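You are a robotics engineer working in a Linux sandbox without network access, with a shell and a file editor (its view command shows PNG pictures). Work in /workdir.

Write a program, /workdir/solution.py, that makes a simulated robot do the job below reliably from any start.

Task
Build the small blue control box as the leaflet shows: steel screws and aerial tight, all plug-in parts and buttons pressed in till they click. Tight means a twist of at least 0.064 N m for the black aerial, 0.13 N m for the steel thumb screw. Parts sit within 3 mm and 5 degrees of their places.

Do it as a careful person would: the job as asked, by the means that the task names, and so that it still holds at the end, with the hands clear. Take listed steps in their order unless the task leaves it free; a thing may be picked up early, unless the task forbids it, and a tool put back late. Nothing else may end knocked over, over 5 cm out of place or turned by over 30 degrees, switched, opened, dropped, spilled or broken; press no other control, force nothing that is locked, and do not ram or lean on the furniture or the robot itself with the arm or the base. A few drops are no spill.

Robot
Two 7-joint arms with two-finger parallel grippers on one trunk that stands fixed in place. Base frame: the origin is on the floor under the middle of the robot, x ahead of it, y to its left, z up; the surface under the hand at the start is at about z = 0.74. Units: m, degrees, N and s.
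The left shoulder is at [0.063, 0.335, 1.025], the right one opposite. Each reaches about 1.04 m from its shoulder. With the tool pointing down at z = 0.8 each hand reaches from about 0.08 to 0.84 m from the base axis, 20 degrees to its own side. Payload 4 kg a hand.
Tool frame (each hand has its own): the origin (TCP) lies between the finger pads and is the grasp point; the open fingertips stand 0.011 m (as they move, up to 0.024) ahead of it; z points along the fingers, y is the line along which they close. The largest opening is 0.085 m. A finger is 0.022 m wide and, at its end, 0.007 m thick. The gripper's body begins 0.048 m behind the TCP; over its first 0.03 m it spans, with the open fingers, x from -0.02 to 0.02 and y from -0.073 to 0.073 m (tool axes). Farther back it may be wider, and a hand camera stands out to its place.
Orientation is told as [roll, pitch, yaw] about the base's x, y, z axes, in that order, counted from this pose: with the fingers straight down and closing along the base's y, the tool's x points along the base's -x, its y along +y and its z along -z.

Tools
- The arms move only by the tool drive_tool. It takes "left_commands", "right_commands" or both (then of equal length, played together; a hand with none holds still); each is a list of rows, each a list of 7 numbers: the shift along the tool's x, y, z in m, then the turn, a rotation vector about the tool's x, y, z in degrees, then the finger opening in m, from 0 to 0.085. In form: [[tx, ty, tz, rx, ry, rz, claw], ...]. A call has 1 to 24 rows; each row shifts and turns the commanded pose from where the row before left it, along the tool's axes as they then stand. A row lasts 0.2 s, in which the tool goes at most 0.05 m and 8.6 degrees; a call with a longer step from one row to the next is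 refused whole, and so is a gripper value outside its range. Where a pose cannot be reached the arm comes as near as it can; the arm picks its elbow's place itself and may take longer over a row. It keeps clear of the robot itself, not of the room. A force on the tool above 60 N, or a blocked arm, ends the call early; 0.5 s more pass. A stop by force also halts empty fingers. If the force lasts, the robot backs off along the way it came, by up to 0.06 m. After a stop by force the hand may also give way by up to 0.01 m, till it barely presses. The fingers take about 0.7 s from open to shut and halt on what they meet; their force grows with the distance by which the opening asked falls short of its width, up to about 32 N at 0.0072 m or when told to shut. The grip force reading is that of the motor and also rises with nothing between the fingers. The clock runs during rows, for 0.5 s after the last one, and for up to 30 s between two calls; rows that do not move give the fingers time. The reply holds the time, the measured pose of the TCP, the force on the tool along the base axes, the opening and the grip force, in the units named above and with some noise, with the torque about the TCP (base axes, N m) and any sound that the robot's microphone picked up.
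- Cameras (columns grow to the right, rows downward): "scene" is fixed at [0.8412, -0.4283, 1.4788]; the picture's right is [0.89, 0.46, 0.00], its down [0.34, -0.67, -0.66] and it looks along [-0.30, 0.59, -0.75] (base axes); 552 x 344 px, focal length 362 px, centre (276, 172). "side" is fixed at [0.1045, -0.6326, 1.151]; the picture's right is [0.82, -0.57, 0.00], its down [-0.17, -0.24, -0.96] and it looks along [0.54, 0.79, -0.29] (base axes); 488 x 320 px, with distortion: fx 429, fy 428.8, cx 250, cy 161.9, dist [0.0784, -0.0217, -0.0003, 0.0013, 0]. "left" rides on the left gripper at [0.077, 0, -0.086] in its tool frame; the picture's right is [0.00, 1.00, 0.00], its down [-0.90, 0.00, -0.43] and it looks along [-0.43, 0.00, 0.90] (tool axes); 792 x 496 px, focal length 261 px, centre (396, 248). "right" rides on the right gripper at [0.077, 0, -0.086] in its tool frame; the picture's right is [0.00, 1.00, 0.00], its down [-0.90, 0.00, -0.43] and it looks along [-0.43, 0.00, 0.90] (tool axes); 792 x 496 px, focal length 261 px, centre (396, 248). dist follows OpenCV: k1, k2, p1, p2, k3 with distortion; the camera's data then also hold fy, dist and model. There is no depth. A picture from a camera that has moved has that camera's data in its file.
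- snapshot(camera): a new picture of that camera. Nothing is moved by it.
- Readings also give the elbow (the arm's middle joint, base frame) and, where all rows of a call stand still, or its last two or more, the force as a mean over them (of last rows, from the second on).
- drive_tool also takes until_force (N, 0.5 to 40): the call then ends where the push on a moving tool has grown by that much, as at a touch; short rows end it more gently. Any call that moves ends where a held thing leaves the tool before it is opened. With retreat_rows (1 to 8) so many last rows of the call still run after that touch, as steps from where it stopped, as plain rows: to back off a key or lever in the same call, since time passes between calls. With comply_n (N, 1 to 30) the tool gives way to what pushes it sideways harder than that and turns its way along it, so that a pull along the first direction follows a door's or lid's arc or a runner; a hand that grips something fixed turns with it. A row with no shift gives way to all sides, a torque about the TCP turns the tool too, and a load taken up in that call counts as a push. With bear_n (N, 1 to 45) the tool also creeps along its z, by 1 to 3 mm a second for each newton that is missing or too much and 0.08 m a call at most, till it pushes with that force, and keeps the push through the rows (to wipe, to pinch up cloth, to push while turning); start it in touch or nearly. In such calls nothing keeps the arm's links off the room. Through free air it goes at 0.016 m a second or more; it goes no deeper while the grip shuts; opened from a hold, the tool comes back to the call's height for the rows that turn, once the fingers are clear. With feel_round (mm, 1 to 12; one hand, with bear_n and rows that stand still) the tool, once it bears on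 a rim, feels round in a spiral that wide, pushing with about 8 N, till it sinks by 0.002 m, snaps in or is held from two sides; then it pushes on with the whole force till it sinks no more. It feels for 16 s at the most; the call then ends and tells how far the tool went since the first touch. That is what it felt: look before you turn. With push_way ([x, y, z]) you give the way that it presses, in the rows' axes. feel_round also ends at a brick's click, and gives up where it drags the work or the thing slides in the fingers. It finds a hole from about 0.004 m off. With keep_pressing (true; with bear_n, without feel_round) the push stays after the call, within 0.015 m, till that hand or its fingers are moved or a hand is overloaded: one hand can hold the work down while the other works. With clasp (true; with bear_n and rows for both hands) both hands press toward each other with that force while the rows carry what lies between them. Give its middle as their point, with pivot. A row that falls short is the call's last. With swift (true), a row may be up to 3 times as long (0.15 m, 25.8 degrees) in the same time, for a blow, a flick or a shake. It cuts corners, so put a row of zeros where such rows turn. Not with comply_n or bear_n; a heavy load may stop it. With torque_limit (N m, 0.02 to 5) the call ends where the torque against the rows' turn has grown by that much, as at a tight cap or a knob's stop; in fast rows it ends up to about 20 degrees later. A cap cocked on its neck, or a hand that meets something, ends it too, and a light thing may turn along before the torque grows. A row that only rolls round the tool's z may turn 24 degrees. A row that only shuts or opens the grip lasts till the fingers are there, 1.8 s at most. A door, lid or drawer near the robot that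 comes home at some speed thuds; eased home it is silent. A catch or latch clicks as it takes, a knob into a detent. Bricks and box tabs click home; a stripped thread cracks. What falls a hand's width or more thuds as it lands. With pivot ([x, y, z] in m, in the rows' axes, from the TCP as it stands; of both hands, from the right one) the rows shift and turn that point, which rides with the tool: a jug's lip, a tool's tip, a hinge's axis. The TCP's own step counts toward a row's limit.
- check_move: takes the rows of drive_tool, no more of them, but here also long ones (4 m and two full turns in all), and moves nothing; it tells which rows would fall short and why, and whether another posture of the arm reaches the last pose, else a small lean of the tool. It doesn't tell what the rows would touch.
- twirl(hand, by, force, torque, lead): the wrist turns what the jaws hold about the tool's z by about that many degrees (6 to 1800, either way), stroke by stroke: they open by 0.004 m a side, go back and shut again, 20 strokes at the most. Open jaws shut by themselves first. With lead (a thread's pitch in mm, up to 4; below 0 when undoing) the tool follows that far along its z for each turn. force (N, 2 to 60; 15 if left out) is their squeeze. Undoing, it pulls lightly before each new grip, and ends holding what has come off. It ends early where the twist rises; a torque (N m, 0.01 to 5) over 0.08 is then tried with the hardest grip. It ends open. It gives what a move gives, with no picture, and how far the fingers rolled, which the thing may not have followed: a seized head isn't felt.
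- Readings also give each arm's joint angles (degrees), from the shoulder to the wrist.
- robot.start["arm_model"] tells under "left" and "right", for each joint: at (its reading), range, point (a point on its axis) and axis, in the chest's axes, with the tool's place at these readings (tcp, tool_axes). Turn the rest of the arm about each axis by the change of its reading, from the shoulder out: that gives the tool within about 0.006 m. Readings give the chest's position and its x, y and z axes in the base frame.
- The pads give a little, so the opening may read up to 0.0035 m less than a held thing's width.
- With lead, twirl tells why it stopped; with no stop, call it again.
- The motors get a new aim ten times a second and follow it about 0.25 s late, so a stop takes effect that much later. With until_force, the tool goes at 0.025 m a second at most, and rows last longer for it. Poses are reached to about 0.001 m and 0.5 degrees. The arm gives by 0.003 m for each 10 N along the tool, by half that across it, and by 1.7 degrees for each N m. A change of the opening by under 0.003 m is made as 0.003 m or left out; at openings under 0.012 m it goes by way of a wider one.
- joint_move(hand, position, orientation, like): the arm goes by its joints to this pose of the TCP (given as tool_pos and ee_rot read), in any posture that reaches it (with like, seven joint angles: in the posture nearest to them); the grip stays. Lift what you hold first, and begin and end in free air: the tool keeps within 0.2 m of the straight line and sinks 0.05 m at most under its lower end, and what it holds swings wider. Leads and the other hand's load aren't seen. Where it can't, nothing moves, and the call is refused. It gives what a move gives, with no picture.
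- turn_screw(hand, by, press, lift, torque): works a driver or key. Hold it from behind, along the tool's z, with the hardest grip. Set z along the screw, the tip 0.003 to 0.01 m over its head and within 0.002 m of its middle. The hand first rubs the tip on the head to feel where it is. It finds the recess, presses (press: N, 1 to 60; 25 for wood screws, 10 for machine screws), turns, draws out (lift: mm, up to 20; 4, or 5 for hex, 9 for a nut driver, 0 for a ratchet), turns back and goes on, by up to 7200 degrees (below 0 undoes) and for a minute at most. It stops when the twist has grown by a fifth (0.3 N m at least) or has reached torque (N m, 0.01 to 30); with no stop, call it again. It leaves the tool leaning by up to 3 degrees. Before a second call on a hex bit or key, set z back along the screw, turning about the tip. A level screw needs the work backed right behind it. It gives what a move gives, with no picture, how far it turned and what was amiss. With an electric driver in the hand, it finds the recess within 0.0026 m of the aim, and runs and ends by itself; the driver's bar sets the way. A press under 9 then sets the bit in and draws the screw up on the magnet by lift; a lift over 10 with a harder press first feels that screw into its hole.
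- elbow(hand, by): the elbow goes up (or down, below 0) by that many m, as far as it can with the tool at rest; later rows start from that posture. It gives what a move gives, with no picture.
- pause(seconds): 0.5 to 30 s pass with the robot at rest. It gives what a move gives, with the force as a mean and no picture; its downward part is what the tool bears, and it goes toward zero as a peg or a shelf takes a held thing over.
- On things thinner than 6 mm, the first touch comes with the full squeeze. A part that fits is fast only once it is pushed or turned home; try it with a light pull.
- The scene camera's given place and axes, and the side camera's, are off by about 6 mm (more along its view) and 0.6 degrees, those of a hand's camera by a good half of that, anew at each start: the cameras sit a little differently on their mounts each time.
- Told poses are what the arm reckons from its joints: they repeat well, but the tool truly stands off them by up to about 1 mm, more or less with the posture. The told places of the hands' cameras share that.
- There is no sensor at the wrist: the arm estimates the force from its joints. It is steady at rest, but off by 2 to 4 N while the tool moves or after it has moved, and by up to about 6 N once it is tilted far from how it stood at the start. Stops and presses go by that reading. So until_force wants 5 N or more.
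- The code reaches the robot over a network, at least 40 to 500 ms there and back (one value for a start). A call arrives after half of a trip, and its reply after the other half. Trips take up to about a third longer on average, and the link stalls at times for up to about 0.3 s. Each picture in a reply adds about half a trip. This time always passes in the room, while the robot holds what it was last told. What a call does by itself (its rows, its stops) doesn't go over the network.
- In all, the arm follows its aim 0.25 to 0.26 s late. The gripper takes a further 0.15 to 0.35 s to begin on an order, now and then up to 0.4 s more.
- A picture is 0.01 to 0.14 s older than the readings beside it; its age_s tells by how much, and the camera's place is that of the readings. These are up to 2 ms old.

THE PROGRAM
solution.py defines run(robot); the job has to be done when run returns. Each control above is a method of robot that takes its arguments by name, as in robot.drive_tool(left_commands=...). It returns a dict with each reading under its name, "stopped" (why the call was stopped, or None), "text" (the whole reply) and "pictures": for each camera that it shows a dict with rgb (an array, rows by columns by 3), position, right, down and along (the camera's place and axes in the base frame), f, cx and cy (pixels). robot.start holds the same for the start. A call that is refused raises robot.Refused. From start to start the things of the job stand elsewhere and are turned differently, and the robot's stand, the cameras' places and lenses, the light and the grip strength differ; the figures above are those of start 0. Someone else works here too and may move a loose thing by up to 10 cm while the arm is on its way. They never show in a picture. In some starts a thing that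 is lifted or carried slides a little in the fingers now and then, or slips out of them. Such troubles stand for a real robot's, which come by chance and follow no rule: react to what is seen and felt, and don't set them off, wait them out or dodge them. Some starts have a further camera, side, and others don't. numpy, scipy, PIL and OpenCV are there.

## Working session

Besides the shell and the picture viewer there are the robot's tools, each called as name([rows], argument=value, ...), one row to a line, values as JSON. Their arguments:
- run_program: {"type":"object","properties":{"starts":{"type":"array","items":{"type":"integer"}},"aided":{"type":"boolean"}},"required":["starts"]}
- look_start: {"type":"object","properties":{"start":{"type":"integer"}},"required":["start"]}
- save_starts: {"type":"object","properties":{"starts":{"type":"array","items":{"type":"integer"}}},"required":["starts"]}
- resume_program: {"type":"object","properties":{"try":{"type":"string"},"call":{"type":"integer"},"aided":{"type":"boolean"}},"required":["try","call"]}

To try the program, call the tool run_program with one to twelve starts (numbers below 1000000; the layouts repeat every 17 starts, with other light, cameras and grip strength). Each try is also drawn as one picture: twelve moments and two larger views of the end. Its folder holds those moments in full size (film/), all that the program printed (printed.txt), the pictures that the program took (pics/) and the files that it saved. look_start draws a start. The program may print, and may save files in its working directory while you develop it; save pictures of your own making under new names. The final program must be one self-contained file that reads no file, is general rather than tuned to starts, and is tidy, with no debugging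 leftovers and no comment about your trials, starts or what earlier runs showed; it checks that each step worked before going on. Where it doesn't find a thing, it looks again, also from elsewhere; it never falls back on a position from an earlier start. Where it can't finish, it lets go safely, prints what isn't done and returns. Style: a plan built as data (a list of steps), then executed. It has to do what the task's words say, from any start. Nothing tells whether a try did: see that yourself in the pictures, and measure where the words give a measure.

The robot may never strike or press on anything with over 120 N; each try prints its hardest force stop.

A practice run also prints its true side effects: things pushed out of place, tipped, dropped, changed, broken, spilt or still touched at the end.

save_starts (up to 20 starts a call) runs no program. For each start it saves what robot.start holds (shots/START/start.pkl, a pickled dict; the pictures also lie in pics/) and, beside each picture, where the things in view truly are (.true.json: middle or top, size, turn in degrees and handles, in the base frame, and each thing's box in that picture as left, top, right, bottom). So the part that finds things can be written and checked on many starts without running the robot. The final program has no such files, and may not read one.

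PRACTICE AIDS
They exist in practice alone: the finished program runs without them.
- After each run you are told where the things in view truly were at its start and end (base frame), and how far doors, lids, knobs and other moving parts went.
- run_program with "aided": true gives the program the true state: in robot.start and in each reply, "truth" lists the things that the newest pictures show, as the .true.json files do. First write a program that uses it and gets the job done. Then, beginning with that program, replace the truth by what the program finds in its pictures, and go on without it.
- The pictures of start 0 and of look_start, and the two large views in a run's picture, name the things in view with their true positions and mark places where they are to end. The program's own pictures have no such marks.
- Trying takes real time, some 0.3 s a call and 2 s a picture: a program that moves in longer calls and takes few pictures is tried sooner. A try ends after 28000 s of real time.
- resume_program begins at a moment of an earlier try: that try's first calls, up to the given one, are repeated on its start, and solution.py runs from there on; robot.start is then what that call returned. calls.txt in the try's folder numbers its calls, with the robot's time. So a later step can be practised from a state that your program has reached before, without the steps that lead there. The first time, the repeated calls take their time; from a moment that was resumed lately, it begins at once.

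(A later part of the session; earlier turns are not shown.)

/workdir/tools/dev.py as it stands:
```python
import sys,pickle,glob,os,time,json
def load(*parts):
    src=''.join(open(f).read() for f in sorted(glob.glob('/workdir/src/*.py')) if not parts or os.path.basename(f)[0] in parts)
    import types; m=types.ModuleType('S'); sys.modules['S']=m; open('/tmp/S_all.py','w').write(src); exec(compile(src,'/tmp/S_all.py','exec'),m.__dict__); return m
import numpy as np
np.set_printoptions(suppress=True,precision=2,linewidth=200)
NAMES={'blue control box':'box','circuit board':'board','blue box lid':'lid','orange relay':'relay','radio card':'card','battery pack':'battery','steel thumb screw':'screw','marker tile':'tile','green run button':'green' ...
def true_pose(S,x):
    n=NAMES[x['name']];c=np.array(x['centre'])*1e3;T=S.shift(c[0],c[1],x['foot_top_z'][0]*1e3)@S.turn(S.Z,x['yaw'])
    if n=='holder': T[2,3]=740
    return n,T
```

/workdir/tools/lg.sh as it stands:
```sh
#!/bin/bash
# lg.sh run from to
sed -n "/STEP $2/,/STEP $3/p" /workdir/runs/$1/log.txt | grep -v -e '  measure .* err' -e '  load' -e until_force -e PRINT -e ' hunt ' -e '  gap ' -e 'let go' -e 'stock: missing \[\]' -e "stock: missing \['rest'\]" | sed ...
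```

```bash
cd /workdir && cat src/e_fit.py src/e_tumble.py src/g_parts.py
```

```text
# ---------------------------------------------------------------- finding things

LEVEL = np.array([10, 10, 0, 0, 0, 15.0])
LOOSE = np.array([10, 10, 6, 10, 10, 15.0])
first = itemgetter(0)


def in_the_way(body, views, others):
    """Those of the others that stand near the lines of sight to the body."""
    lines = np.vstack([np.linspace(body.middle, view.eye, 12) for view in views])
    return [other for other in others
            if np.linalg.norm(lines - other.middle, axis=1).min() < other.shape.size + body.shape.size]


def fit(body, views, others=(), slack=LEVEL, reaches=(6, 4, 2.5, 2, 1.5)):
    """The body moved so that its edges lie on those in the views."""
    others = in_the_way(body, views, others)
    moved = np.zeros(6)
    for reach in reaches:
        points, rates, offsets, weights = map(np.concatenate, zip(*[view.edges(body, others, reach) for view in views]))
        step = settle(levers(points - body.middle, rates), offsets, 2 * weights, reach, slack, moved)
        body = body.nudged(step)
        moved += step
    return body


def compare(body, views, others):
    """How well each edge point is met, and each skin point's weight and match. A view may be off by a little."""
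    others = in_the_way(body, views, others)
    edges, colours = [], []
    for view in views:
        own = fit(body, [view], others, np.array([0.4, 0.4, 0.4, 0, 0, 0]), (3,))
        _, _, offsets, weights = view.edges(own, others, 2)
        edges.append(weights * np.exp(-(offsets / 1.1) ** 2))
        colours.append(view.colours(own, others))
    return np.concatenate(edges), *np.hstack(colours)


def likeness(body, views, others=(), leniency=0.0):
    """From 0 to 1, how well the views show the body's edges and colours."""
    edges, facing, right = compare(body, views, others)
    return edges.sum() / (len(edges) + 3) * (leniency + (1 - leniency) * (facing @ right) / (facing.sum() + 1))


def evidence(body, views, others):
    """What speaks for the body less what speaks against it, so that a hidden body gains nothing."""
    edges, facing, right = compare(body, views, others)
    return (np.mean(edges - 0.25) * len(edges) / len(body.shape.edge_points)
            + 2 * facing @ (right - 0.7) / len(body.shape.skin)) / len(views) if len(edges) else 0.0


CELL = 4
GRID = np.stack(np.meshgrid(np.arange(200, 1000, CELL), np.arange(-480, 640, CELL), [TABLE], indexing='ij'), -1)[:, :, 0]


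def cells_of(points):
    cells = np.clip(np.round((points[..., :2] - GRID[0, 0, :2]) / CELL), 0, np.array(GRID.shape[:2]) - 1).astype(int)
    return cells[..., 0], cells[..., 1]


def on_grid(plane, points):
    return plane[cells_of(points)]


def footprint(bodies):
    """The cells of the grid that the bodies cover."""
    cells = np.zeros(GRID.shape[:2], np.uint8)
    for body in bodies:
        outline = np.round((body.points - GRID[0, 0]) / CELL)[:, 1::-1].astype(np.int32)
        cv2.fillConvexPoly(cells, cv2.convexHull(outline), 1)
    return cells > 0


def best_views(body, views, others):
    """The three nearest views that show most of the body."""
    points = body.points[::7]
    others = in_the_way(body, views, others)
    merits = [view.sees(points, others).mean() ** 3 / np.linalg.norm(view.eye - body.middle) for view in views]
    return [views[k] for k in np.argsort(merits)[::-1][:3] if merits[k] > 0.1 * max(merits)]


def say(view, points, table):
    """How much the view counts for each point: nothing if hidden, little if it is not seen against the table."""
    return view.open_to(points) * np.where(on_grid(table, view.ground(points)), 1, 0.05)


def likely_spots(body, views, cells, table):
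    """Where in these cells a patch of the body's colour and size stands out at the height of its top."""
    points = GRID + (body.points[:, 2].max() - TABLE) * Z
    hits, looks = np.zeros((2, *GRID.shape[:2]))
    for view in views:
        weights = say(view, points, table)
        hits += weights * view.shows(points, colour_flags(body.shape.tops).sum())
        looks += weights
    share = cells * (hits / (looks + 0.3)) ** 2
    width = np.sqrt(np.prod(np.ptp(body.points[:, :2], axis=0))) / CELL
    contrast = ndimage.gaussian_filter(share, width / 4) - ndimage.gaussian_filter(share, width)
    peaks = (contrast == ndimage.maximum_filter(contrast, int(width) + 2)) & (contrast > max(0.01, 0.1 * contrast.max()))
    return GRID[peaks][np.argsort(-contrast[peaks])[:10]]


def align(body, views):
    """The body shifted and turned on the table so that its colours fall best on those in the views."""
    shape = body.shape
    picks = np.flatnonzero(shape.colours != 'any')
    picks = picks[::1 + len(picks) // 250]
    upright = shape.round and body.pose[2, 2] > 0.99
    for pitch, yaws in [(shape.size / 6, range(0, 360, 15)), (shape.size / 20, range(-12, 13, 4))]:
        offsets = pitch * np.array(list(product(range(-3, 4), range(-3, 4), [0])))
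        poses = [body.nudged(np.r_[0, 0, 0, yaw * Z]).pose for yaw in ([0] if upright else yaws)]
        scores = np.zeros((len(poses), len(offsets)))
        for (index, pose), view in product(enumerate(poses), views):
            points, normals = place(pose, shape.skin[picks]), shape.normals[picks] @ pose[:3, :3].T
            facing = np.sum(normals * unit(view.eye - points), 1)
            front = facing > 0
            flags = colour_flags(shape.colours[picks[front]]) << (normals[front, 2] < 0.7)
            scores[index] += (view.shows(points[front] + offsets[:, None], flags) - 0.5) @ facing[front]
        index, offset = np.unravel_index(scores.argmax(), scores.shape)
        body = Body(shape, shift(offsets[offset]) @ poses[index])
    return body


def best_of(bodies, views, others, slack=LEVEL, reaches=(6, 4, 2.5, 2, 1.5), leniency=0.0):
    """The likeness and the fitted body of whichever first guess comes out best."""
    fits = [fit(body, views, others, slack, reaches) for body in bodies]
    return max([(likeness(body, views, others, leniency), body) for body in fits], key=first)


def quarter_turns(body):
    spin = shift(body.shape.middle)
    return [Body(body.shape, body.pose @ spin @ turn(Z, yaw) @ inverse(spin))
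            for yaw in ([0] if body.shape.round else range(0, 360, 90))]


def search(shape, stances, views, others, table):
    """The likeness and body of the best match; a stance is a pose, its slack and the cells where it may be."""
    best, chosen = (0.0, None), []
    for pose, slack, cells in stances:
        body = Body(shape, pose)
        for spot in likely_spots(body, views, cells, table):
            guess = Body(shape, shift(*(spot - body.middle)[:2], 0) @ body.pose)
            near = best_views(guess, views, others)
            if near:
                match = best_of([align(guess, near)] + [guess] * shape.round, near, others, slack, (9, 6, 4, 2.5, 2))
                if match[0] > best[0] and all(other.gap_to(match[1].middle[None]) > 0 for other in others):
                    best, chosen = match, [near, others, slack]
    return best_of(quarter_turns(best[1]), *chosen) if chosen else best


# ---------------------------------------------------------------- finding what has fallen

CUBE_TURNS = Rotation.create_group('O')
HALF_TURNS = Rotation.from_rotvec(np.pi * np.array([0 * X, X, Y, Z]))


def sightings(shape, planes, cells, table):
    """Points over these cells where the views agree on the shape's colour, the strongest first."""
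    voxels = GRID[cells] + np.arange(2, 76, CELL)[:, None, None] * Z
    hits, looks = np.zeros((2, *voxels.shape[:2]))
    for view, plane in planes.items():
        weights = say(view, voxels, table)
        hits += weights * (view.look_up(plane, voxels) & colour_flags(shape.tops).sum() > 0)
        looks += weights
    share = np.zeros((len(voxels), *cells.shape))
    share[:, cells] = (hits / (looks + 0.7)) ** 3
    density = ndimage.gaussian_filter(share, 1.2)
    peaks = (density == ndimage.maximum_filter(density, 9)) & (density > 0.03 * density.max())
    return voxels[peaks[:, cells]][np.argsort(-density[:, cells][peaks[:, cells]])]


def bodies_at(shape, middles, attitudes):
    poses = np.tile(np.eye(4), (len(attitudes), 1, 1))
    poses[:, :3, :3], poses[:, :3, 3] = attitudes.as_matrix(), middles - attitudes.apply(shape.middle)
    return [Body(shape, pose) for pose in poses]


def tumble(shape, spot, planes):
    """Bodies near the spot, flat on each face or askew, that have been shaken into the patches of their colours."""
    chance = np.random.default_rng(0)
    picks = chance.permutation(np.flatnonzero(shape.colours != 'any'))[:90]
    flags = 3 * colour_flags(shape.colours[picks])

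    def rate(middles, attitudes):
        matrices = attitudes.as_matrix().transpose(0, 2, 1)
        points, normals = middles[:, None] + (shape.skin[picks] - shape.middle) @ matrices, shape.normals[picks] @ matrices
        merits = -3 * (TABLE - 1 - points[..., 2]).clip(0).sum(1)
        for view, plane in planes.items():
            facing = np.einsum('nij,nj->ni', normals, unit(view.eye - middles)).clip(0)
            merits += np.sum(facing * (2 * view.shows(points, flags) - 2 + (view.look_up(plane, points) & flags > 0)), 1)
        return merits

    def shake(attitudes, axes, count):
        anchors = chance.choice(shape.skin[np.isin(shape.colours, shape.tops)], len(attitudes))
        middles = spot - attitudes.apply(anchors - shape.middle) * chance.random((len(attitudes), 1))
        merits = rate(middles, attitudes)
        for keep, step in zip(count * np.array([16, 12, 8, 6, 4, 2, 1]), [1, 0.7, 0.5, 0.35, 0.25, 0.15, 0.1]):
            parents = np.repeat(np.argsort(-merits)[:keep], 16)
            noise = step * chance.normal(size=(len(parents), 6)) * (np.arange(len(parents)) % 16 > 0)[:, None]
            middles = middles[parents] + 0.2 * shape.size * noise[:, :3]
            attitudes = Rotation.from_rotvec(0.25 * noise[:, 3:] * axes) * attitudes[parents]
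            merits = rate(middles, attitudes)
            best = merits.reshape(keep, 16).argmax(1) + 16 * np.arange(keep)
            middles, attitudes, merits = middles[best], attitudes[best], merits[best]
        return bodies_at(shape, middles, attitudes)

    yaws = Rotation.from_rotvec(chance.uniform(0, 2 * np.pi, (400, 1)) * Z)
    faces = Rotation.from_rotvec([0 * X, 180 * X, 90 * X, 90 * Y], degrees=True)
    return sum((shake(yaws * face, Z, 2) for face in faces), shake(Rotation.random(2000, chance), X + Y + Z, 7))


def levelled(body):
    """The body turned so that its axis that was nearest to vertical is so."""
    steepest = np.abs(body.pose[2, :3]).argmax()
    axis = body.pose[:3, steepest] * np.sign(body.pose[2, steepest])
    return body.nudged(np.r_[0, 0, 0, unit(np.cross(axis, Z)) * angle(axis, Z)])


def unrolled(body):
    """A round body turned about its axis so that its y axis is level."""
    roll = np.degrees(np.arctan2(body.pose[2, 1], body.pose[2, 0]))
    return Body(body.shape, body.pose @ turn(Z, roll * body.shape.round))


def turned(body, turns):
    return bodies_at(body.shape, body.middle, Rotation.from_matrix(body.pose[:3, :3]) * turns)


def best_attitude(guesses, views, others, axis):
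    """The evidence and the fitted body of the best guess, whichever way up; in doubt it keeps nearest to the axis."""
    def best(bodies, slack=LOOSE):
        fits = [unrolled(fit(body, views, others, slack, (6, 4, 3, 2.5, 2, 1.5))) for body in bodies]
        return max([(evidence(body, views, others) + 0.008 * body.pose[:3, 2] @ axis, body) for body in fits], key=first)

    _, body = best(guesses)
    _, body = best(turned(body, CUBE_TURNS))
    score, body = best(turned(body, HALF_TURNS))
    level_score, level = best([levelled(body)], LEVEL + np.r_[Z, 0, 0, 0])
    body = level if level_score > score - 0.04 and angle(level.pose[:3, 2], body.pose[:3, 2]) < 7 else body
    above = body.points[:, 2].min() - TABLE
    return score, Body(body.shape, raised(body.pose, -above if above < 2 else 0))


# ---------------------------------------------------------------- the kit

def turns(axis, *angles):
    return tuple(turn(axis, degrees) for degrees in angles)


ANY_YAW = turns(Z, *range(0, 360, 15))
UPRIGHT = np.eye(4)
AS_DRAWN, ALONG, ACROSS, ENDWISE = turns(Z, 0), turns(Z, 0, 180), turns(Z, 90, 270), turns(X, 90, 270)
TOPPLED = turns(X, 90, 270) + turns(Y, 90, 270)


@dataclass(eq=False)
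class Grip:
    """The fingers close over the width, turned one of these ways, on faces that extend so far from the centre.

    When they come straight down, their tips go past the centre by the depth.
    """
    centre: tuple
    extent: tuple
    depth: float
    width: float
    ways: tuple = ANY_YAW


@dataclass
class Seat:
    """A part's place on its host. Above it, the part stops at `rim` if it misses and at `meets` if it enters."""
    host: str
    at: tuple
    rim: float
    meets: float = 0.0
    ways: tuple = ANY_YAW


@dataclass(eq=False)
class Thing(Body):
    """A perch is another thing that it may stand on, and the height there. `last` is where it was known to be."""
    name: str = ''
    grips: list = ()
    seat: Seat = None
    perch: tuple = ()
    last: np.ndarray = None
    fallen: bool = False
    clicked: bool = False
    fitted: bool = False


def block_grips(shape):
    return [Grip(shape.middle, shape.high - shape.middle, 0.5, (shape.high - shape.low)[axis], ways)
            for axis, ways in [(1, ALONG), (0, ACROSS), (2, ENDWISE)]]


def end_to_end(shape):
    return Grip(shape.middle, (1, 1, 0), 5, shape.high[2], ENDWISE)


def new_kit():
    """All things by name, the large ones first."""
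    walls = [Grip((0, y, 35), 9 * Z, 9, 3, ALONG) for y in (-53.5, 53.5)]
    walls += [Grip((x, 0, 35), 9 * Z, 9, 3, ACROSS) for x in (-78.5, 78.5)]
    heat_sink = [Grip((-3, -2, 14), (4, 4, 5.6), 1.5, width, ways) for width, ways in [(20, ALONG), (16, ACROSS)]]
    battery_ends = [Grip((0, y, 14), (11, 5, 14), 0.5, 22, ACROSS) for y in (-18, 18)]
    card_sides = [Grip(CARD.middle, (16, 3, 13.5), -0.5, width, ways) for width, ways in [(32, ACROSS), (6, ALONG)]]
    kit = {
        'box': Thing(BOX, grips=walls),
        'lid': Thing(LID, grips=[Grip((-4, 18, 17), 7 * Z, 5, 38)], seat=Seat('box', (0, 0, 38), 6, ways=AS_DRAWN)),
        'holder': Thing(HOLDER),
        'board': Thing(BOARD, grips=heat_sink, seat=Seat('box', (16, -4, 12), 7, ways=AS_DRAWN), perch=('rest', 12)),
        'rest': Thing(REST),
        'battery': Thing(BATTERY, grips=block_grips(BATTERY) + battery_ends, seat=Seat('box', (-52, 6, 6), 7, 5.5, ALONG)),
        'relay': Thing(RELAY, grips=block_grips(RELAY), seat=Seat('board', (25, -8, 5), 6, 2, ALONG)),
        'mushroom': Thing(MUSHROOM, grips=[Grip((0, 0, 19.7), 4 * Z, 5.7, 38), Grip((0, 0, 7), 7 * Z, 3, 21)],
                          seat=Seat('lid', (-4, 18, 24), 7, 1)),
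        'card': Thing(CARD, grips=card_sides + block_grips(CARD)[2:], seat=Seat('board', (-3, 25, 4), 7, 5, ALONG),
                      perch=('holder', 6)),
        'aerial': Thing(AERIAL, grips=[Grip((0, 0, 10), 8 * Z, 2, 15), end_to_end(AERIAL)],
                        seat=Seat('lid', (-60, 36, 13), 7, 3), perch=('holder', 14)),
        'tile': Thing(TILE, grips=block_grips(TILE), seat=Seat('lid', (37, 16, 10), 5, 2, AS_DRAWN)),
    }
    for colour, (x, y) in STEMS.items():
        grips = [Grip((0, 0, 7.5), 7.5 * Z, 3.5, 22), Grip((0, 0, 7.5), (7, 7, 0), 5, 15, ENDWISE)]
        kit[colour + ' button'] = Thing(button(colour), grips=grips, seat=Seat('lid', (x, y, 14), 7, 1))
    # The screws look alike. The second is sought first, so that a first one in its hole is not taken for its twin.
    for name, (x, y) in zip(('second screw', 'first screw'), CORNERS[::-1]):
        grips = [Grip((0, 0, 19.5), 5.5 * Z, 2.5, 18), end_to_end(SCREW)]
        kit[name] = Thing(SCREW, grips=grips, seat=Seat('lid', (x, y, 0), 10, 4.5))
    return {name: replace(thing, name=name) for name, thing in kit.items()}
```

```bash
cd /workdir && cat tools/tail_log.py tools/inject.py tools/dry.py tools/dry2.py tools/dry3.py; ls runs | tail -20
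```

```text
import pickle,time,traceback,re
_N={'blue control box':'box','circuit board':'board','blue box lid':'lid','orange relay':'relay','radio card':'card','battery pack':'battery','steel thumb screw':'screw','marker tile':'tile','green run button':'green button','white home button':'white button','black grip button':'black button','red stop mushroom':'mushroom','black aerial':'aerial','board rest':'rest','small parts holder':'holder'}
_L=open('log.txt','w');_G=dict(truth=[],n=0,t=0,views=0,best=None)
_pr=print
def _log(*a): _pr(f"[{_G['n']} {_G['t']:.0f}]",*a,file=_L,flush=True)
def _r(v,k=1): return '('+' '.join(f'{x:.{k}f}' for x in np.ravel(v))+')'
def _true(name,body):
    k='screw' if 'screw' in name else name
    c=[x for x in _G['truth'] if _N.get(x['name'])==k]
    if not c: return 'no truth'
    x=min(c,key=lambda x:np.linalg.norm(np.array(x['centre'])*1e3-body.middle))
    per={'box':360,'lid':360,'board':360,'tile':360,'holder':180,'rest':180,'battery':180,'relay':180,'card':180}.get(k)
    dy=0 if not per else (heading(body.pose)-x['yaw']+per/2)%per-per/2
    return f"err{_r([*(body.middle[:2]-np.array(x['centre'][:2])*1e3),body.points[:,2].min()-x['foot_top_z'][0]*1e3,dy])} tilt {x.get('tilt')}"
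class _R:
    def __init__(s,r): s.r=r;s.start=r.start;s.Refused=r.Refused
    def __getattr__(s,k):
        f=getattr(s.r,k)
        def g(**kw):
            try: o=f(**kw)
            except s.r.Refused as e: _log('REFUSED',k,e);raise
            _G['n']+=1;_G['t']=o.get('t',_G['t'])
            t=o.get('truth');t=t['things'] if isinstance(t,dict) else t
            if t and k=='snapshot': _G['truth']=t
            if k=='snapshot': _G['pic']=dict(o['pictures'][kw['camera']])
            side='left' if 'left_commands' in kw or kw.get('hand')=='left' else 'right'
            extra=[l for l in o['text'].splitlines() if not re.match(r'(t|left_\w+|right_\w+|left_joint angles|right_joint angles|chest \w+):',l) and l.strip() and 'picture' not in l.lower() and 'mean force' not in l and 'joints allow' not in l]
            extra=[re.sub(r'; the commanded pose.*| \((left|right) hand\)|the force on the tool changed by as much as was asked','',l) for l in extra]
            if k=='twirl': extra=[l for l in extra if l not in('fingers rolled: 120.0','strokes: 1')];_G['el']=o[side+'_elbow'][1]
            if k=='twirl' and extra: extra.append('elbow %.0f'%(1e3*_G['el']))
            if k=='twirl' and extra or 'bear_n' in kw or o['stopped'] or any('heard' in l for l in extra):
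                _log('   ',k,{a:b for a,b in kw.items() if 'commands' not in a and a not in('push_way','hand','like','position','orientation','lead','force')},'z %.1f gap %.1f'%(o[side+'_tool_pos'][2]*1e3,o[side+'_finger_gap']*1e3),'F',_r(o[side+'_force']),'|',' / '.join(extra)[:260])
            return o
        return g
_best=best_of
def best_of(*a,**k):
    o=_best(*a,**k);_G['best']=o;return o
_look=Arm.look
def _lk(s):
    v=_look(s);v.pic=_G['pic'];v.n=_G['n'];v.truth=_G['truth'];v.gap=round(float(s.width if s.held else s.gap));_G['view']=v;return v
Arm.look=_lk
def _keep(v,b,tag):
    pickle.dump(dict(pic={k:(cv2.imencode('.png',x)[1] if k=='rgb' else x) for k,x in v.pic.items()},pose=v.pose,tool=v.hand.pose,gap=v.gap,truth=v.truth,kit={n:(t.pose,t.fitted) for n,t in b.kit.items()},held=[(a.held.name,a.load) for a in b.arms.values() if a.held]),open(f'v{v.n:03d}_{tag}.pkl','wb'))
def _wrap(name,before=None,after=None):
    f=getattr(Builder,name)
    def g(s,*a,**k):
        if before: before(s,*a,**k)
        try: o=f(s,*a,**k)
        except Trouble as e:
            if name!='carry_out' and not hasattr(e,'told'): e.told=1;_log('TROUBLE in',name,e,'score %.2f'%(_G['best'][0] if _G['best'] else 0))
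            raise
        if after: after(s,o,*a,**k)
        return o
    setattr(Builder,name,g)
_wrap('measure',lambda s,t,v,*a,**k:_keep(v,s,t.name.split()[0]),lambda s,o,t,v,*a,**k:_log('  measure',t.name,'%.2f'%_G['best'][0],_true(t.name,t)))
_wrap('carry_out',lambda s,a,n,*e:_log('STEP',n))
_wrap('take',lambda s,m:_log(' take',m.thing.name,m.arm.side,'w',m.grip.width,'lean %.0f'%angle(m.grasp[:3,2],-Z),'at',_r(m.thing.middle,0),'cost %.1f'%m.cost),lambda s,o,m:_log('  gap %.1f force %.0f'%(m.arm.gap,m.arm.reading('finger_force'))))
def _lu(s,o,*a,**k):
    a=s.move.arm;b=Body(a.held.shape,_G['view'].hand.pose@a.load);d=s.move.grasp@a.load
    _log('  load',_r(d[:3,3]),_r(rotation(d)),'gap %.1f'%a.gap,'%.2f'%likeness(b,[_G['view']],[],.5),_true(a.held.name,b))
_wrap('regard_load',None,_lu)
def _ho(s,p): return (s.move.arm.pose@s.move.arm.load)[2,3]-p[2,3]
_wrap('insert');_wrap('try_seat',None,lambda s,o,p,w,n,f:_log('  tried',_r(n[:2]),'height %.1f'%o,'clicked',p.clicked))
_wrap('let_go',lambda s,p:_log('  let go, height %.1f'%_ho(s,p)))
_wrap('put',lambda s,p:_log('  put at',_r(p[:3,3],0),'tilt %.0f'%angle(p[:3,2],Z)))
_wrap('push_home',lambda s,p:_log('  push home'))
_wrap('set_aside',lambda s:_log('  set aside'))
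_wrap('views_round',None,lambda s,o,*a:[_keep(v,s,'ring') for v in o])
_wrap('find_near',None,lambda s,o,t,l:_log('  near',_r(l,0),'%.2f'%o[0],o[1] and (_r(o[1].middle,0),'tilt %.0f'%angle(o[1].pose[:3,2],Z),_true(t.name,o[1]))))
_wrap('hunt',lambda s,t:_log(' hunt',t.name))
_wrap('confirm',None,lambda s,o,p,*a:_log('  confirm %.2f'%_G['best'][0],_r(_G['best'][1].middle-p.middle),_true(p.name,p)))
_wrap('travel')
def _ts(s,o):
    _log('stock: missing',[n for n,t in s.kit.items() if t.pose is None])
    pickle.dump((s.room.__dict__,{n:t.pose for n,t in s.kit.items()}),open(f'bench{s.surveys}.pkl','wb'))
_wrap('take_stock',lambda s:[_keep(v,s,f'survey{s.surveys}') for v in s.views],_ts)
def print(*a): _pr(*a);_log('PRINT',*a)
_run=run
def run(robot):
    t=time.time()
    try: _run(_R(robot))
    except Exception: _log(traceback.format_exc());raise
    finally: _log('END real %.0f cpu %.0f'%(time.time()-t,time.process_time()))

# ---- dev only: drops in transit
_I=dict(rng=None,done=set())
_SKIP_TURNS=True
_P={'box':0,'board':.5,'lid':.5}
_travel=Builder.travel
def _tr(s,arm,goal):
    if _I['rng'] is None: _I['rng']=np.random.default_rng(int(abs(s.arms['left'].robot.start['left_tool_pos'][0])*1e6))
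    rng=_I['rng'];t=arm.held
    if t and t.name not in _I['done']:
        _I['done'].add(t.name)
        if rng.random()<_P.get(t.name,.75):
            u=rng.uniform(.05,1.0);a=arm.goal[:3,3].copy();mid=goal.copy();mid[:2,3]=a[:2]+u*(goal[:2,3]-a[:2]);way=unit((goal[:3,3]-a)*(X+Y))
            mid=shift(-20*way)@mid
            try: _travel(s,arm,mid)
            except NoWay: return _travel(s,arm,goal)
            _log('INJECT',t.name,'u %.2f'%u,'at',_r(place(arm.goal@arm.load,t.shape.middle),0))
            step=np.r_[way@arm.goal[:3,:3]*rng.uniform(4,10)/1e3,0,0,0];w=(arm.width+5)/1e3
            arm.held=None
            arm.call('drive_tool',**{arm.side+'_commands':[[*map(float,step),w]]*4})
            arm.goal=arm.pose;arm.call('pause',seconds=0.6);arm.held=t;arm.set_opening(0)
    return _travel(s,arm,goal)
Builder.travel=_tr
if _SKIP_TURNS:
    def _si(s,part,*a):
        if not s.sits(part,part.pose,part.seat.meets): s.insert(part)
        v=s.look_from(s.move.arm,s.move.arm.goal);_log('  thread left at',_true(part.name,Body(part.shape,part.pose)))
        part.fitted=True
    PLAN=[(_si,*st[1:]) if st[0].__name__=='screw_in' else st for st in PLAN]
def _run(robot):
    b=Builder(robot)
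    for st in PLAN:
        if not b.carry_out(*st):
            print('GAVE UP',st[1])
            if st[1] in('box','board','lid'): break
            try: b.back_off()
            except Trouble: pass
    b.withdraw()
"""offline plan check from surveyed layouts: needs data/bench*.pkl"""
import sys; sys.path.insert(0,'/workdir/tools')
from dv import *
S=load()
class R: pass
def bench(s):
    r=R();r.start=pickle.load(open(f'/workdir/shots/{s}/start.pkl','rb'));b=S.Builder(r)
    rd,poses=pickle.load(open(f'/workdir/data/bench{s}.pkl','rb'));b.room=S.Room.__new__(S.Room);b.room.__dict__=rd
    for n,p in poses.items(): b.kit[n].pose=p
    b.log=[]
    def desc(m): return f"{m.arm.side[0]}{m.thing.grips.index(m.grip)}" + (f"/{S.angle((m.thing.pose@m.grasp)[:3,2],-S.Z):.0f}>{S.angle((m.target@m.grasp)[:3,2],-S.Z):.0f}" if not m.plain else '')+f"c{m.cost:.0f}"
    def take(m): b.move=m;b.log.append(m.thing.name[:4]+':'+desc(m))
    def put(t):
        p=b.move.thing;p.pose=t;p.pose=t=S.raised(t,S.TABLE-p.points[:,2].min());tilt=S.angle(t[:3,2],S.Z);b.log.append(f'put{t[:2,3].round()}t{tilt:.0f}')
        if p.shape is S.MUSHROOM and abs(tilt-90)<5:
            q=p.nudged(np.r_[0,0,0,28*S.unit(np.cross(t[:3,2],S.Z))]);p.pose=S.raised(q.pose,S.TABLE-q.points[:,2].min())
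    b.take,b.put=take,put;b.hunt=b.measure=b.look_from=lambda *a:None
    return b
def step(b,st):
    p=b.kit[st[1]]
    try:
        if p.name=='box': return b.set_out(p)
        b.fetch(p);p.pose=b.move.target
        if st[0] is S.Builder.screw_in: m=S.Planner(b,p).from_above(S.STROKE);b.log.append('turn-'+m.arm.side[0])
    except S.Trouble as e:
        b.log.append(f'FAIL({e})')
        if p.seat: p.pose=b.seat_of(p)
    p.fitted=True
if __name__=='__main__':
  for s in map(int,sys.argv[1:]):
    t0=time.time();b=bench(s);b0=b.kit['box'].middle[:2].round()
    for st in S.PLAN: step(b,st)
    print(s,b0,' '.join(b.log),f'{time.time()-t0:.0f}s',flush=True)
import sys; sys.path.insert(0,'/workdir/tools')
from dry import *
X,Y,Z,turn=S.X,S.Y,S.Z,S.turn
ST={'relay':[(X,90),(Y,90),(X,180)],'card':[(X,90),(Y,90),(X,180)],'battery':[(X,90),(Y,90),(X,180)],'first screw':[(X,63),(X,90),(X,180)],'tile':[(X,90),(X,180)],'green button':[(X,90),(X,180)],'mushroom':[(X,62),(X,180)],'aerial':[(X,91)]}
s=int(sys.argv[1]);rng=np.random.default_rng(s);b=bench(s)
for st in S.PLAN:
    p=b.kit[st[1]];src=p.pose
    for ax,a in ST.get(p.name,[]):
        if len(sys.argv)>2 and p.name[:4] not in sys.argv[2:]: continue
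        cloud=b.cloud(p)
        while 1:
            u=rng.random();xy=u*src[:2,3]+(1-u)*b.seat_of(p)[:2,3]+rng.normal(0,20,2)
            p.pose=S.shift(xy,0)@turn(Z,rng.uniform(0,360))@S.lying(p,turn(ax,a))
            if p.gap_to(cloud).min()>3 and not S.on_grid(S.footprint(b.standing(p)),p.middle) and b.room.gap_to(p.points).min()>3: break
        b.log=[];t0=time.time();gap=p.gap_to(cloud).min();step(b,st);p.fitted=False
        print(s,p.name,'XYZ'[ax.argmax()],a,xy.round(),'gap %.0f'%gap,' '.join(b.log),f'{time.time()-t0:.0f}s',flush=True)
    p.pose=src;step(b,st)
"""plan from a kept view: dry3.py run bench_n view_n name"""
import sys; sys.path.insert(0,'/workdir/tools')
from dry import *
run,bn,vn,name=sys.argv[1:5];s=int(run.split('start')[1])
b=bench(s if os.path.exists(f'/workdir/data/bench{s}.pkl') else 17+s%17)
rd,poses=pickle.load(open(f'/workdir/runs/{run}/bench{bn}.pkl','rb'));b.room.__dict__=rd
d=pickle.load(open(glob.glob(f'/workdir/runs/{run}/v{int(vn):03d}*')[0],'rb'))
for n,(T,ft) in d['kit'].items(): b.kit[n].pose=T;b.kit[n].fitted=ft
p=b.kit[name];b.room.clutter=b.room.clutter[np.linalg.norm(b.room.clutter-p.middle,axis=1)>(25 if len(sys.argv)>5 else 0)]
print(p.middle.round(),S.angle(p.pose[:3,2],S.Z).round(),'clutter near',(np.linalg.norm(b.room.clutter-p.middle,axis=1)<40).sum())
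t0=time.time();step(b,[st for st in S.PLAN if st[1]==name][0]);print(b.log,time.time()-t0)
027_start22
027_start24
028_start20
028_start21
028_start22
028_start24
029_start22
030_start20
030_start22
030_start28
030_start32
031_start28
032_start28
033_start28
034_start17
034_start19
034_start23
034_start29
035_start19
035_start23
```

```bash
cd /workdir && tools/lg.sh 034_start23 first tile 120 | head -70
```

```text
494 STEP first screw
494 take first screw left w 18 lean 0 at (511 155 752) cost 3.1
514 tried (0.0 0.0) height 4.9 clicked False
519 thread left at err(-2.1 1.1 -0.5 0.0) tilt 0
519 STEP second screw
519 take second screw left w 18 lean 0 at (460 257 752) cost 2.9
530 INJECT second screw u 0.85 at (387 162 851)
534 !insert the second screw slipped out of the fingers score 0.63
575 stock: missing [second screw]
588 near (377 148 753) 0.40 ((361 162 751), tilt 100, err(-0.1 -0.1 1.0 0.0) tilt 90)
588 take second screw right w 25.0 lean 90 at (361 162 751) cost 13.6
597 !take the fingers did not close on the second screw score 0.53
638 stock: missing [second screw]
651 near (362 162 751) 0.42 ((360 162 755), tilt 162, err(-5.4 -4.2 1.0 0.0) tilt 90)
651 take second screw left w 18 lean 130 at (360 162 755) cost 14.3
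661 drive_tool {} z 772.3 gap 0.0 F (0.3 1.7 2.4) | stopped in row 1: the held thing left the tool
662 !take the second screw slipped out of the fingers score 0.47
703 stock: missing [second screw]
716 near (360 163 755) 0.36 ((352 151 751), tilt 75, err(-1.6 -1.0 8.4 0.0) tilt 81)
716 take second screw right w 25.0 lean 90 at (352 151 751) cost 20.1
727 put at (536 60 754) tilt 90
749 near (524 60 754) 0.49 ((525 59 749), tilt 90, err(-1.9 0.2 3.0 0.0) tilt 90)
749 take second screw left w 18 lean 90 at (525 59 749) cost 4.8
759 put at (536 60 754) tilt 90
779 near (524 60 754) 0.48 ((524 60 749), tilt 90, err(-1.8 0.3 3.0 0.0) tilt 90)
779 take second screw left w 18 lean 90 at (524 60 749) cost 4.7
789 put at (536 60 754) tilt 90
809 near (524 60 754) 0.46 ((525 60 749), tilt 90, err(-1.1 0.3 3.0 0.0) tilt 90)
809 take second screw left w 18 lean 90 at (525 60 749) cost 4.8
819 put at (536 60 754) tilt 90
839 near (524 60 754) 0.48 ((525 61 749), tilt 90, err(-1.1 -0.4 3.0 0.0) tilt 90)
839 take second screw left w 18 lean 90 at (525 61 749) cost 4.8
849 put at (536 60 754) tilt 90
869 near (524 60 754) 0.45 ((524 60 749), tilt 90, err(-1.8 0.2 3.0 0.0) tilt 90)
869 !insert no hand can bring the second screw to its seat score 0.57
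910 stock: missing [second screw]
923 near (524 60 749) 0.46 ((524 60 749), tilt 90, err(-1.6 0.3 3.0 0.0) tilt 90)
923 take second screw left w 18 lean 90 at (524 60 749) cost 4.6
933 put at (536 57 754) tilt 90
953 near (524 60 754) 0.42 ((525 61 749), tilt 90, err(-1.4 0.5 3.0 0.0) tilt 90)
953 take second screw left w 18 lean 90 at (525 61 749) cost 4.1
963 put at (536 57 754) tilt 90
983 near (524 60 754) 0.42 ((525 60 749), tilt 90, err(-1.4 0.4 3.0 0.0) tilt 90)
983 take second screw left w 18 lean 90 at (525 60 749) cost 4.1
993 put at (536 57 754) tilt 90
1013 near (524 60 754) 0.41 ((524 60 749), tilt 90, err(-1.5 -0.1 3.0 0.0) tilt 90)
1013 take second screw left w 18 lean 90 at (524 60 749) cost 4.1
1023 put at (536 57 754) tilt 90
1043 near (524 60 754) 0.42 ((525 60 749), tilt 90, err(-1.2 0.6 3.0 0.0) tilt 90)
1043 take second screw left w 18 lean 90 at (525 60 749) cost 4.1
1053 put at (536 57 754) tilt 90
1073 near (524 60 754) 0.43 ((524 60 749), tilt 90, err(-1.7 0.0 3.0 0.0) tilt 90)
1073 !insert no hand can bring the second screw to its seat score 0.58
1113 stock: missing [second screw]
1126 near (524 60 749) 0.44 ((525 60 749), tilt 90, err(-1.4 -0.0 3.0 0.0) tilt 90)
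1126 take second screw left w 18 lean 90 at (525 60 749) cost 5.4
1136 put at (536 57 754) tilt 90
1156 near (524 60 754) 0.43 ((524 60 749), tilt 90, err(-1.3 0.5 3.0 0.0) tilt 90)
1156 take second screw left w 18 lean 90 at (524 60 749) cost 5.7
1166 put at (536 57 754) tilt 90
1186 near (524 60 754) 0.44 ((524 60 749), tilt 90, err(-1.7 0.2 3.0 0.0) tilt 90)
1186 take second screw left w 18 lean 90 at (524 60 749) cost 5.7
1196 put at (536 57 754) tilt 90
1216 near (524 60 754) 0.43 ((524 60 749), tilt 90, err(-1.6 -0.0 3.0 0.0) tilt 90)
1216 take second screw left w 18 lean 90 at (524 60 749) cost 5.4
1226 put at (536 57 754) tilt 90
1246 near (524 60 754) 0.44 ((524 60 749), tilt 90, err(-1.6 0.3 3.0 0.0) tilt 90)
1246 take second screw left w 18 lean 90 at (524 60 749) cost 5.4
1256 put at (536 57 754) tilt 90
1276 near (524 60 754) 0.42 ((525 60 749), tilt 90, err(-1.4 -0.3 3.0 0.0) tilt 90)
```

```bash
cd /workdir && cat src/d_view.py | sed -n 1,206p
```

```text
# ---------------------------------------------------------------- pictures

MOUNT = shift(76.8, 0, -86.2) @ turn(Y, -25.5) @ turn(Z, 90)
MAT = np.array([0.435, 0.55, 0.5])

# Once the mat is brought to its own colour: hue; saturation and value facing up; the same facing sideways.
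COLOURS = {
    'mat': [(110, 180), (0.1, 0.4), (0.15, 0.9), (0.1, 0.4), (0.15, 0.9)],
    'blue': [(205, 250), (0.22, 1), (0.05, 9), (0.25, 1), (0.05, 9)],
    'yellow': [(41, 72), (0.3, 1), (0.4, 9), (0.3, 1), (0.15, 9)],
    'orange': [(17, 40), (0.3, 1), (0.4, 9), (0.3, 1), (0.15, 9)],
    'red': [(-25, 16), (0.3, 1), (0.3, 9), (0.3, 1), (0.1, 9)],
    'purple': [(255, 320), (0.18, 1), (0.2, 9), (0.1, 1), (0.05, 9)],
    'green': [(95, 143), (0.17, 1), (0.15, 9), (0.2, 1), (0.1, 9)],
    'varnish': [(95, 147), (0.08, 1), (0.15, 9), (0.2, 1), (0.1, 9)],
    'white': [(-30, 330), (0, 0.17), (0.68, 9), (0, 0.22), (0.25, 9)],
    'steel': [(-30, 330), (0, 0.13), (0.48, 9), (0, 0.36), (0.12, 9)],
    'grey': [(-30, 330), (0, 0.11), (0.33, 0.85), (0, 0.14), (0.15, 0.7)],
    'black': [(-30, 330), (0, 0.15), (0, 0.58), (0, 0.45), (0, 0.33)],
}

# Edges of one open finger in the tool frame, each from end to end with the finger on its right.
FINGER_EDGES = np.array([
    [9.91, -50.48, 9.04, 9.62, -44.33, 9.14], [4.9, -42.57, 11.22, -9.93, -42.83, 11.51],
    [-11.29, -42.71, 8.51, -11.05, -42.54, -21.92], [11.94, -70.38, -65.65, 11.73, -73.79, -40.51],
    [17.03, -28.98, -67.53, 16.96, -38.54, -56.32], [16.47, -30.26, -47.83, 16.67, -20.65, -59.07],
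    [-12.24, -62.28, -38.41, -12.44, -60.37, -54.21], [6.66, -69.07, -33.67, 6.8, -63.3, -31.79],
    [9.17, -19.63, -47.79, 10.17, -11.55, -48.33], [8.65, -12.7, -47.27, 10.3, -6.33, -48.63],
    [6.64, -56.01, -19.46, 6.89, -55.76, -9.13]]).reshape(-1, 2, 3)


def sample(image, pixels):
    pixels = pixels.astype(np.float32)
    return cv2.remap(image, pixels[..., 0], pixels[..., 1], cv2.INTER_CUBIC, borderMode=cv2.BORDER_REPLICATE)


class Camera:
    """A pinhole at a pose."""

    def __init__(self, picture, pose):
        self.pose = pose
        self.focal = picture['f']
        self.centre = np.array([picture['cx'], picture['cy']]) - 0.5
        self.frame = np.array(picture['rgb'].shape[1::-1])

    @property
    def eye(self):
        return self.pose[:3, 3]

    def project(self, points):
        ahead = (points - self.eye) @ self.pose[:3, :3]
        return self.centre + self.focal * ahead[..., :2] / np.maximum(ahead[..., 2:], 1)

    def ground(self, points):
        """The spots of the table that lie behind the points."""
        return self.eye + (points - self.eye) * (self.eye[2] - TABLE) / (self.eye[2] - points[..., 2:])

    def across(self, points, tangents):
        """Pixels of edge points, the edges' normals there, and how far a millimetre's shift moves each edge."""
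        pixels = self.project(points)
        along = unit(self.project(points + 0.1 * tangents) - pixels)
        normals = np.column_stack([along[:, 1], -along[:, 0]])
        rates = np.column_stack([np.sum((self.project(points + 0.1 * axis) - pixels) * normals, 1) for axis in (X, Y, Z)])
        return pixels, normals, 10 * rates


def nearest_edges(image, pixels, normals, reach, rising=False):
    """How far along each normal the likeliest edge lies, and its contrast."""
    steps = np.arange(-np.ceil(reach) - 1, np.ceil(reach) + 1.1, 0.5)
    lines = pixels[:, None] + normals[:, None] * steps[:, None]
    aside = (normals[:, ::-1] * [-1, 1])[:, None]
    profile = sum(sample(image, lines + k * aside) for k in (-1, 0, 1)) / 3
    slope = profile[:, 2:] - profile[:, :-2]
    slope = slope.mean(2) if rising else np.linalg.norm(slope, axis=2)
    before, here, after = slope[:, :-2], slope[:, 1:-1], slope[:, 2:]
    peaks = np.maximum(here, 0) * (here >= before) * (here > after)
    best = np.arange(len(pixels)), np.argmax(np.sqrt(peaks) * np.exp(-(steps[2:-2] / reach) ** 2), 1)
    nudge = (before - after)[best] / (before + after - 2 * here - 1e-9)[best] / 4
    return steps[2:-2][best[1]] + nudge.clip(-0.25, 0.25), peaks[best] / (profile[:, 2:-2][best].max(1) + 0.2)


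def levers(points, rates):
    """How far each edge moves in its picture for each of the six parts of a twist."""
    return np.hstack([rates, np.radians(np.cross(points, rates))])


def settle(rows, offsets, weights, reach, slack, moved):
    """The small step that best lays the edges on those found, at a cost for leaving the first guess."""
    rows = rows * slack
    step = np.zeros(len(slack))
    for scale in reach * np.array([1, 0.5, 0.3, 0.25, 0.25]):
        weighted = rows.T * weights / (1 + ((offsets - rows @ step) / scale) ** 2)
        step = np.linalg.solve(weighted @ rows + np.eye(len(slack)), weighted @ offsets - moved / (slack + 1e-9))
    return step * slack


def calibrate(picture):
    """Where a hand's camera sits in the tool frame, from its picture of the open fingers."""
    image = cv2.GaussianBlur(picture['rgb'].max(2).astype(np.float32) / 255, (0, 0), 0.5)
    edges = np.vstack([FINGER_EDGES, FINGER_EDGES[:, ::-1] * [1, -1, 1]])
    tangents = np.repeat(edges[:, 1] - edges[:, 0], 10, 0)
    points = np.repeat(edges[:, 0], 10, 0) + tangents * np.tile(np.linspace(0, 1, 10), len(edges))[:, None]
    points, tangents = place(inverse(MOUNT), points), unit(tangents) @ MOUNT[:3, :3]
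    camera = Camera(picture, np.eye(4))
    _, normals, _ = camera.across(points, tangents)
    guesses = np.array(list(product(*[np.arange(-8, 8.1, 0.8)] * 2, np.arange(-12, 12.1, 1.5))))
    pixels = camera.project(points + guesses[:, None])
    slopes = np.gradient(cv2.GaussianBlur(np.log(image + 0.04), (0, 0), 2))[::-1]
    rises = sum(sample(slope, pixels) * normal for slope, normal in zip(slopes, normals.T))
    moved = np.r_[guesses[rises.clip(-0.08, 0.12).mean(1).argmax()], 0, 0, 0]
    for reach in (8, 5, 3, 2, 2, 2):
        now = place(twist(moved), points)
        pixels, normals, rates = camera.across(now, tangents)
        offsets, contrasts = nearest_edges(np.dstack([image] * 2), pixels, normals, reach, rising=True)
        weights = 10.0 * (contrasts > 0.06) * (pixels[:, 1] < camera.frame[1] - 4)
        moved += settle(levers(now, rates), offsets, weights, reach * 0.7, np.array([3, 3, 5, 0.4, 0.4, 0.4]), moved)
    return MOUNT @ inverse(twist(moved)) @ shift(0, 0, -1.1)


class View(Camera):
    """A hand camera's picture, balanced on the mat's colour and sorted into colour classes."""

    def __init__(self, picture, pose, hand):
        super().__init__(picture, pose)
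        self.hand = hand
        self.clear = np.pad(np.ones(self.frame[::-1] - 6, np.uint8), 3)
        for block in hand.shape.blocks:
            corners = place(hand.pose, np.array(list(product(*(block + [[-1], [1]]).T))))
            cv2.fillConvexPoly(self.clear, cv2.convexHull(self.project(corners).astype(np.int32)), 0)
        rgb = cv2.GaussianBlur(picture['rgb'].astype(np.float32), (0, 0), 0.6)
        spots = np.array(list(product(range(280, 800, 8), range(-300, 400, 8), [TABLE])))
        colours = self.look_up(rgb, spots[self.open_to(spots)])
        greenish = colours[(colours.argmax(1) == 1) & (colours[:, 1] > 50)]
        self.image = rgb * (MAT / (np.median(greenish, 0) if len(greenish) > 20 else 255 * MAT)).astype(np.float32)
        hue, saturation, value = cv2.split(cv2.cvtColor(self.image, cv2.COLOR_RGB2HSV))
        hue = (hue + 30) % 360 - 30
        saturation *= value / (value + 0.03)
        self.classes = np.zeros(hue.shape, np.int32)
        for index, (ranges, side) in enumerate(product(COLOURS.values(), ([0, 1, 2], [0, 3, 4]))):
            member = np.ones(hue.shape, bool)
            for plane, (low, high) in zip((hue, saturation, value), np.take(ranges, side, 0)):
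                member &= (plane >= low) & (plane <= high)
            self.classes |= member.astype(np.int32) << index

    def look_up(self, plane, points):
        pixels = np.clip(self.project(points) + 0.5, 0, self.frame - 1).astype(int)
        return plane[pixels[..., 1], pixels[..., 0]]

    def open_to(self, points):
        """Whether far points fall in the picture and beside the fingers."""
        return self.look_up(self.clear, points) > 0

    def sees(self, points, others=()):
        pixels = self.project(points)
        seen = np.all((pixels > 4) & (pixels < self.frame - 5), 1)
        for body in [self.hand, *others]:
            seen[seen] = ~body.hides(points[seen], self.eye)
        return seen

    def shows(self, points, flags):
        """Whether the pixel of each point is in one of the flagged colour classes."""
        return self.look_up(self.classes, points) & flags > 0

    def edges(self, body, others, reach):
        """The body's edge points in sight, their rates, and the offsets and weights of the edges near them."""
        points, tangents = body.shape.outline(place(inverse(body.pose), self.eye))
        points, tangents = place(body.pose, points), tangents @ body.pose[:3, :3].T
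        seen = self.sees(points, others)
        if not seen.any():
            return np.zeros((0, 3)), np.zeros((0, 3)), np.zeros(0), np.zeros(0)
        pixels, normals, rates = self.across(points[seen], tangents[seen])
        offsets, contrasts = nearest_edges(self.image, pixels, normals, reach)
        return points[seen], rates, offsets, np.clip((contrasts - 0.025) / 0.08, 0, 1)

    def skin(self, body, others):
        """The body's skin in sight: its points, how squarely they face the camera, and their colour flags."""
        shape = body.shape
        points, normals = place(body.pose, shape.skin), shape.normals @ body.pose[:3, :3].T
        facing = np.sum(normals * unit(self.eye - points), 1)
        seen = facing > 0.1
        seen[seen] = ~shape.hides(shape.skin[seen], place(inverse(body.pose), self.eye)) & self.sees(points[seen], others)
        flags = colour_flags(shape.colours[seen])
        return points[seen], facing[seen], flags * (normals[seen, 2] > 0.3) + 2 * flags * (normals[seen, 2] < 0.8)

    def colours(self, body, others):
        """For the body's coloured skin in sight: how squarely it faces the camera, and whether its colour is right."""
        points, facing, flags = self.skin(body, others)
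        return facing[flags > 0], self.shows(points, flags)[flags > 0]

    def strange(self, bodies):
        """The colour classes of the pixels that neither the mat nor one of the bodies accounts for."""
        expected = np.zeros_like(self.classes)
        for body in bodies:
            points, _, flags = self.skin(body, [other for other in in_the_way(body, [self], bodies) if other is not body])
            radius = int(1.5 + self.focal * body.shape.pitch / np.linalg.norm(body.middle - self.eye))
            for (u, v), flag in zip(self.project(points).round().astype(int), flags):
                expected[max(v - radius, 0):v + radius + 1, max(u - radius, 0):u + radius + 1] |= flag or colour_flags('grey')
        sideways = 2 * colour_flags(list(COLOURS)).sum() * (self.classes & colour_flags('mat') > 0)
        return np.where(self.classes & expected, 0, self.classes & ~sideways) * self.clear


def colour_flags(colours):
    """The flag of each colour facing up; the next higher flag stands for it facing sideways."""
    return (np.asarray(colours)[..., None] == list(COLOURS)) @ 4 ** np.arange(len(COLOURS))
```

```bash
cd /workdir && ls runs/034_start23 | tr '\n' ' ' | cut -c1-1500; echo; cat tools/dv.py; grep -n "STEP\|GAVE" runs/034_start23/log.txt | tr '\n' ';'
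```

```text
bench1.pkl bench10.pkl bench11.pkl bench12.pkl bench13.pkl bench14.pkl bench15.pkl bench16.pkl bench17.pkl bench18.pkl bench19.pkl bench2.pkl bench3.pkl bench4.pkl bench5.pkl bench6.pkl bench7.pkl bench8.pkl bench9.pkl calls.txt film film.png log.txt pics printed.txt solution.py v006_survey1.pkl v009_survey1.pkl v012_survey1.pkl v015_survey1.pkl v018_survey1.pkl v021_survey1.pkl v024_survey1.pkl v027_survey1.pkl v031_survey1.pkl v034_survey1.pkl v037_survey1.pkl v040_survey1.pkl v044_board.pkl v063_survey2.pkl v066_survey2.pkl v069_survey2.pkl v072_survey2.pkl v075_survey2.pkl v078_survey2.pkl v081_survey2.pkl v084_survey2.pkl v088_survey2.pkl v091_survey2.pkl v094_survey2.pkl v097_survey2.pkl v1004_ring.pkl v1007_ring.pkl v1010_ring.pkl v1013_ring.pkl v1016_second.pkl v101_ring.pkl v1034_ring.pkl v1037_ring.pkl v1040_ring.pkl v1043_ring.pkl v1046_second.pkl v104_ring.pkl v1064_ring.pkl v1067_ring.pkl v1070_ring.pkl v1073_ring.pkl v1079_survey11.pkl v107_ring.pkl v1082_survey11.pkl v1085_survey11.pkl v1088_survey11.pkl v1091_survey11.pkl v1094_survey11.pkl v1097_survey11.pkl v1100_survey11.pkl v1104_survey11.pkl v1107_survey11.pkl v110_ring.pkl v1110_survey11.pkl v1113_survey11.pkl v1117_ring.pkl v1120_ring.pkl v1123_ring.pkl v1126_ring.pkl v1129_second.pkl v1147_ring.pkl v114_board.pkl v1150_ring.pkl v1153_ring.pkl v1156_ring.pkl v1159_second.pkl v1177_ring.pkl v1180_ring.pkl v1183_ring.pkl v1186_ring.pkl v1189_second.pkl v1207_ring.pkl v1210_ring.pkl v1213_ring.pkl v1216_ri

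import sys; sys.path.insert(0,'/workdir/tools')
from dev import *
import cv2
def shapes(S): return dict(box=S.BOX,board=S.BOARD,lid=S.LID,relay=S.RELAY,card=S.CARD,battery=S.BATTERY,screw=S.SCREW,tile=S.TILE,green=S.button('green'),white=S.button('white'),black=S.button('black'),mushroom=S.MUSHROOM,aerial=S.AERIAL,rest=S.REST,holder=S.HOLDER)
def told(S,p):
    C=np.eye(4);C[:3,:3]=S.Rotation.from_matrix(np.array([p['right'],p['down'],p['along']]).T).as_matrix();C[:3,3]=np.array(p['position'])*1e3;return C
def views(S,s):
    d=pickle.load(open(f'/workdir/data/s{s}.pkl','rb'));st=pickle.load(open(f'/workdir/shots/{s}/start.pkl','rb'))
    cal={h:S.calibrate(st['pictures'][h]) for h in('left','right')};V=[]
    for p in d['views']:
        T=told(S,p)@S.inverse(S.MOUNT);T[:3,3]=np.array(p['tool'])*1e3
        V.append(S.View(p,T@cal[p['side']],S.Body(S.fingers(85),T)));V[-1].rgb=p['rgb']
    return d,V,cal
def draw(S,v,body,others=(),zoom=3,size=240):
    pts=v.edges(body,others,2)[0];c=v.project(body.middle)
    A=np.array([[zoom,0,size/2-c[0]*zoom],[0,zoom,size/2-c[1]*zoom]]);im=cv2.warpAffine(np.ascontiguousarray((255*np.clip(v.image,0,1)**.8).astype(np.uint8)[:,:,::-1]),A,(size,size),flags=cv2.INTER_CUBIC)
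    for u in v.project(pts)@A[:,:2].T+A[:,2]: cv2.circle(im,(int(u[0]*8),int(u[1]*8)),7,(0,0,255),-1,cv2.LINE_AA,3)
    return im
1:[0 0] STEP box;3:[40 68] STEP board;25:[136 301] STEP relay;47:[230 506] STEP card;69:[324 713] STEP battery;87:[398 856] STEP lid;107:[494 1085] STEP first screw;120:[519 1126] STEP second screw;367:[1682 4407] PRINT GAVE UP second screw;368:[1684 4415] STEP tile;379:[1707 4465] STEP green button;413:[1847 4817] STEP white button;453:[2051 5334] STEP black button;474:[2145 5523] STEP mushroom;496:[2239 5719] STEP aerial;
```

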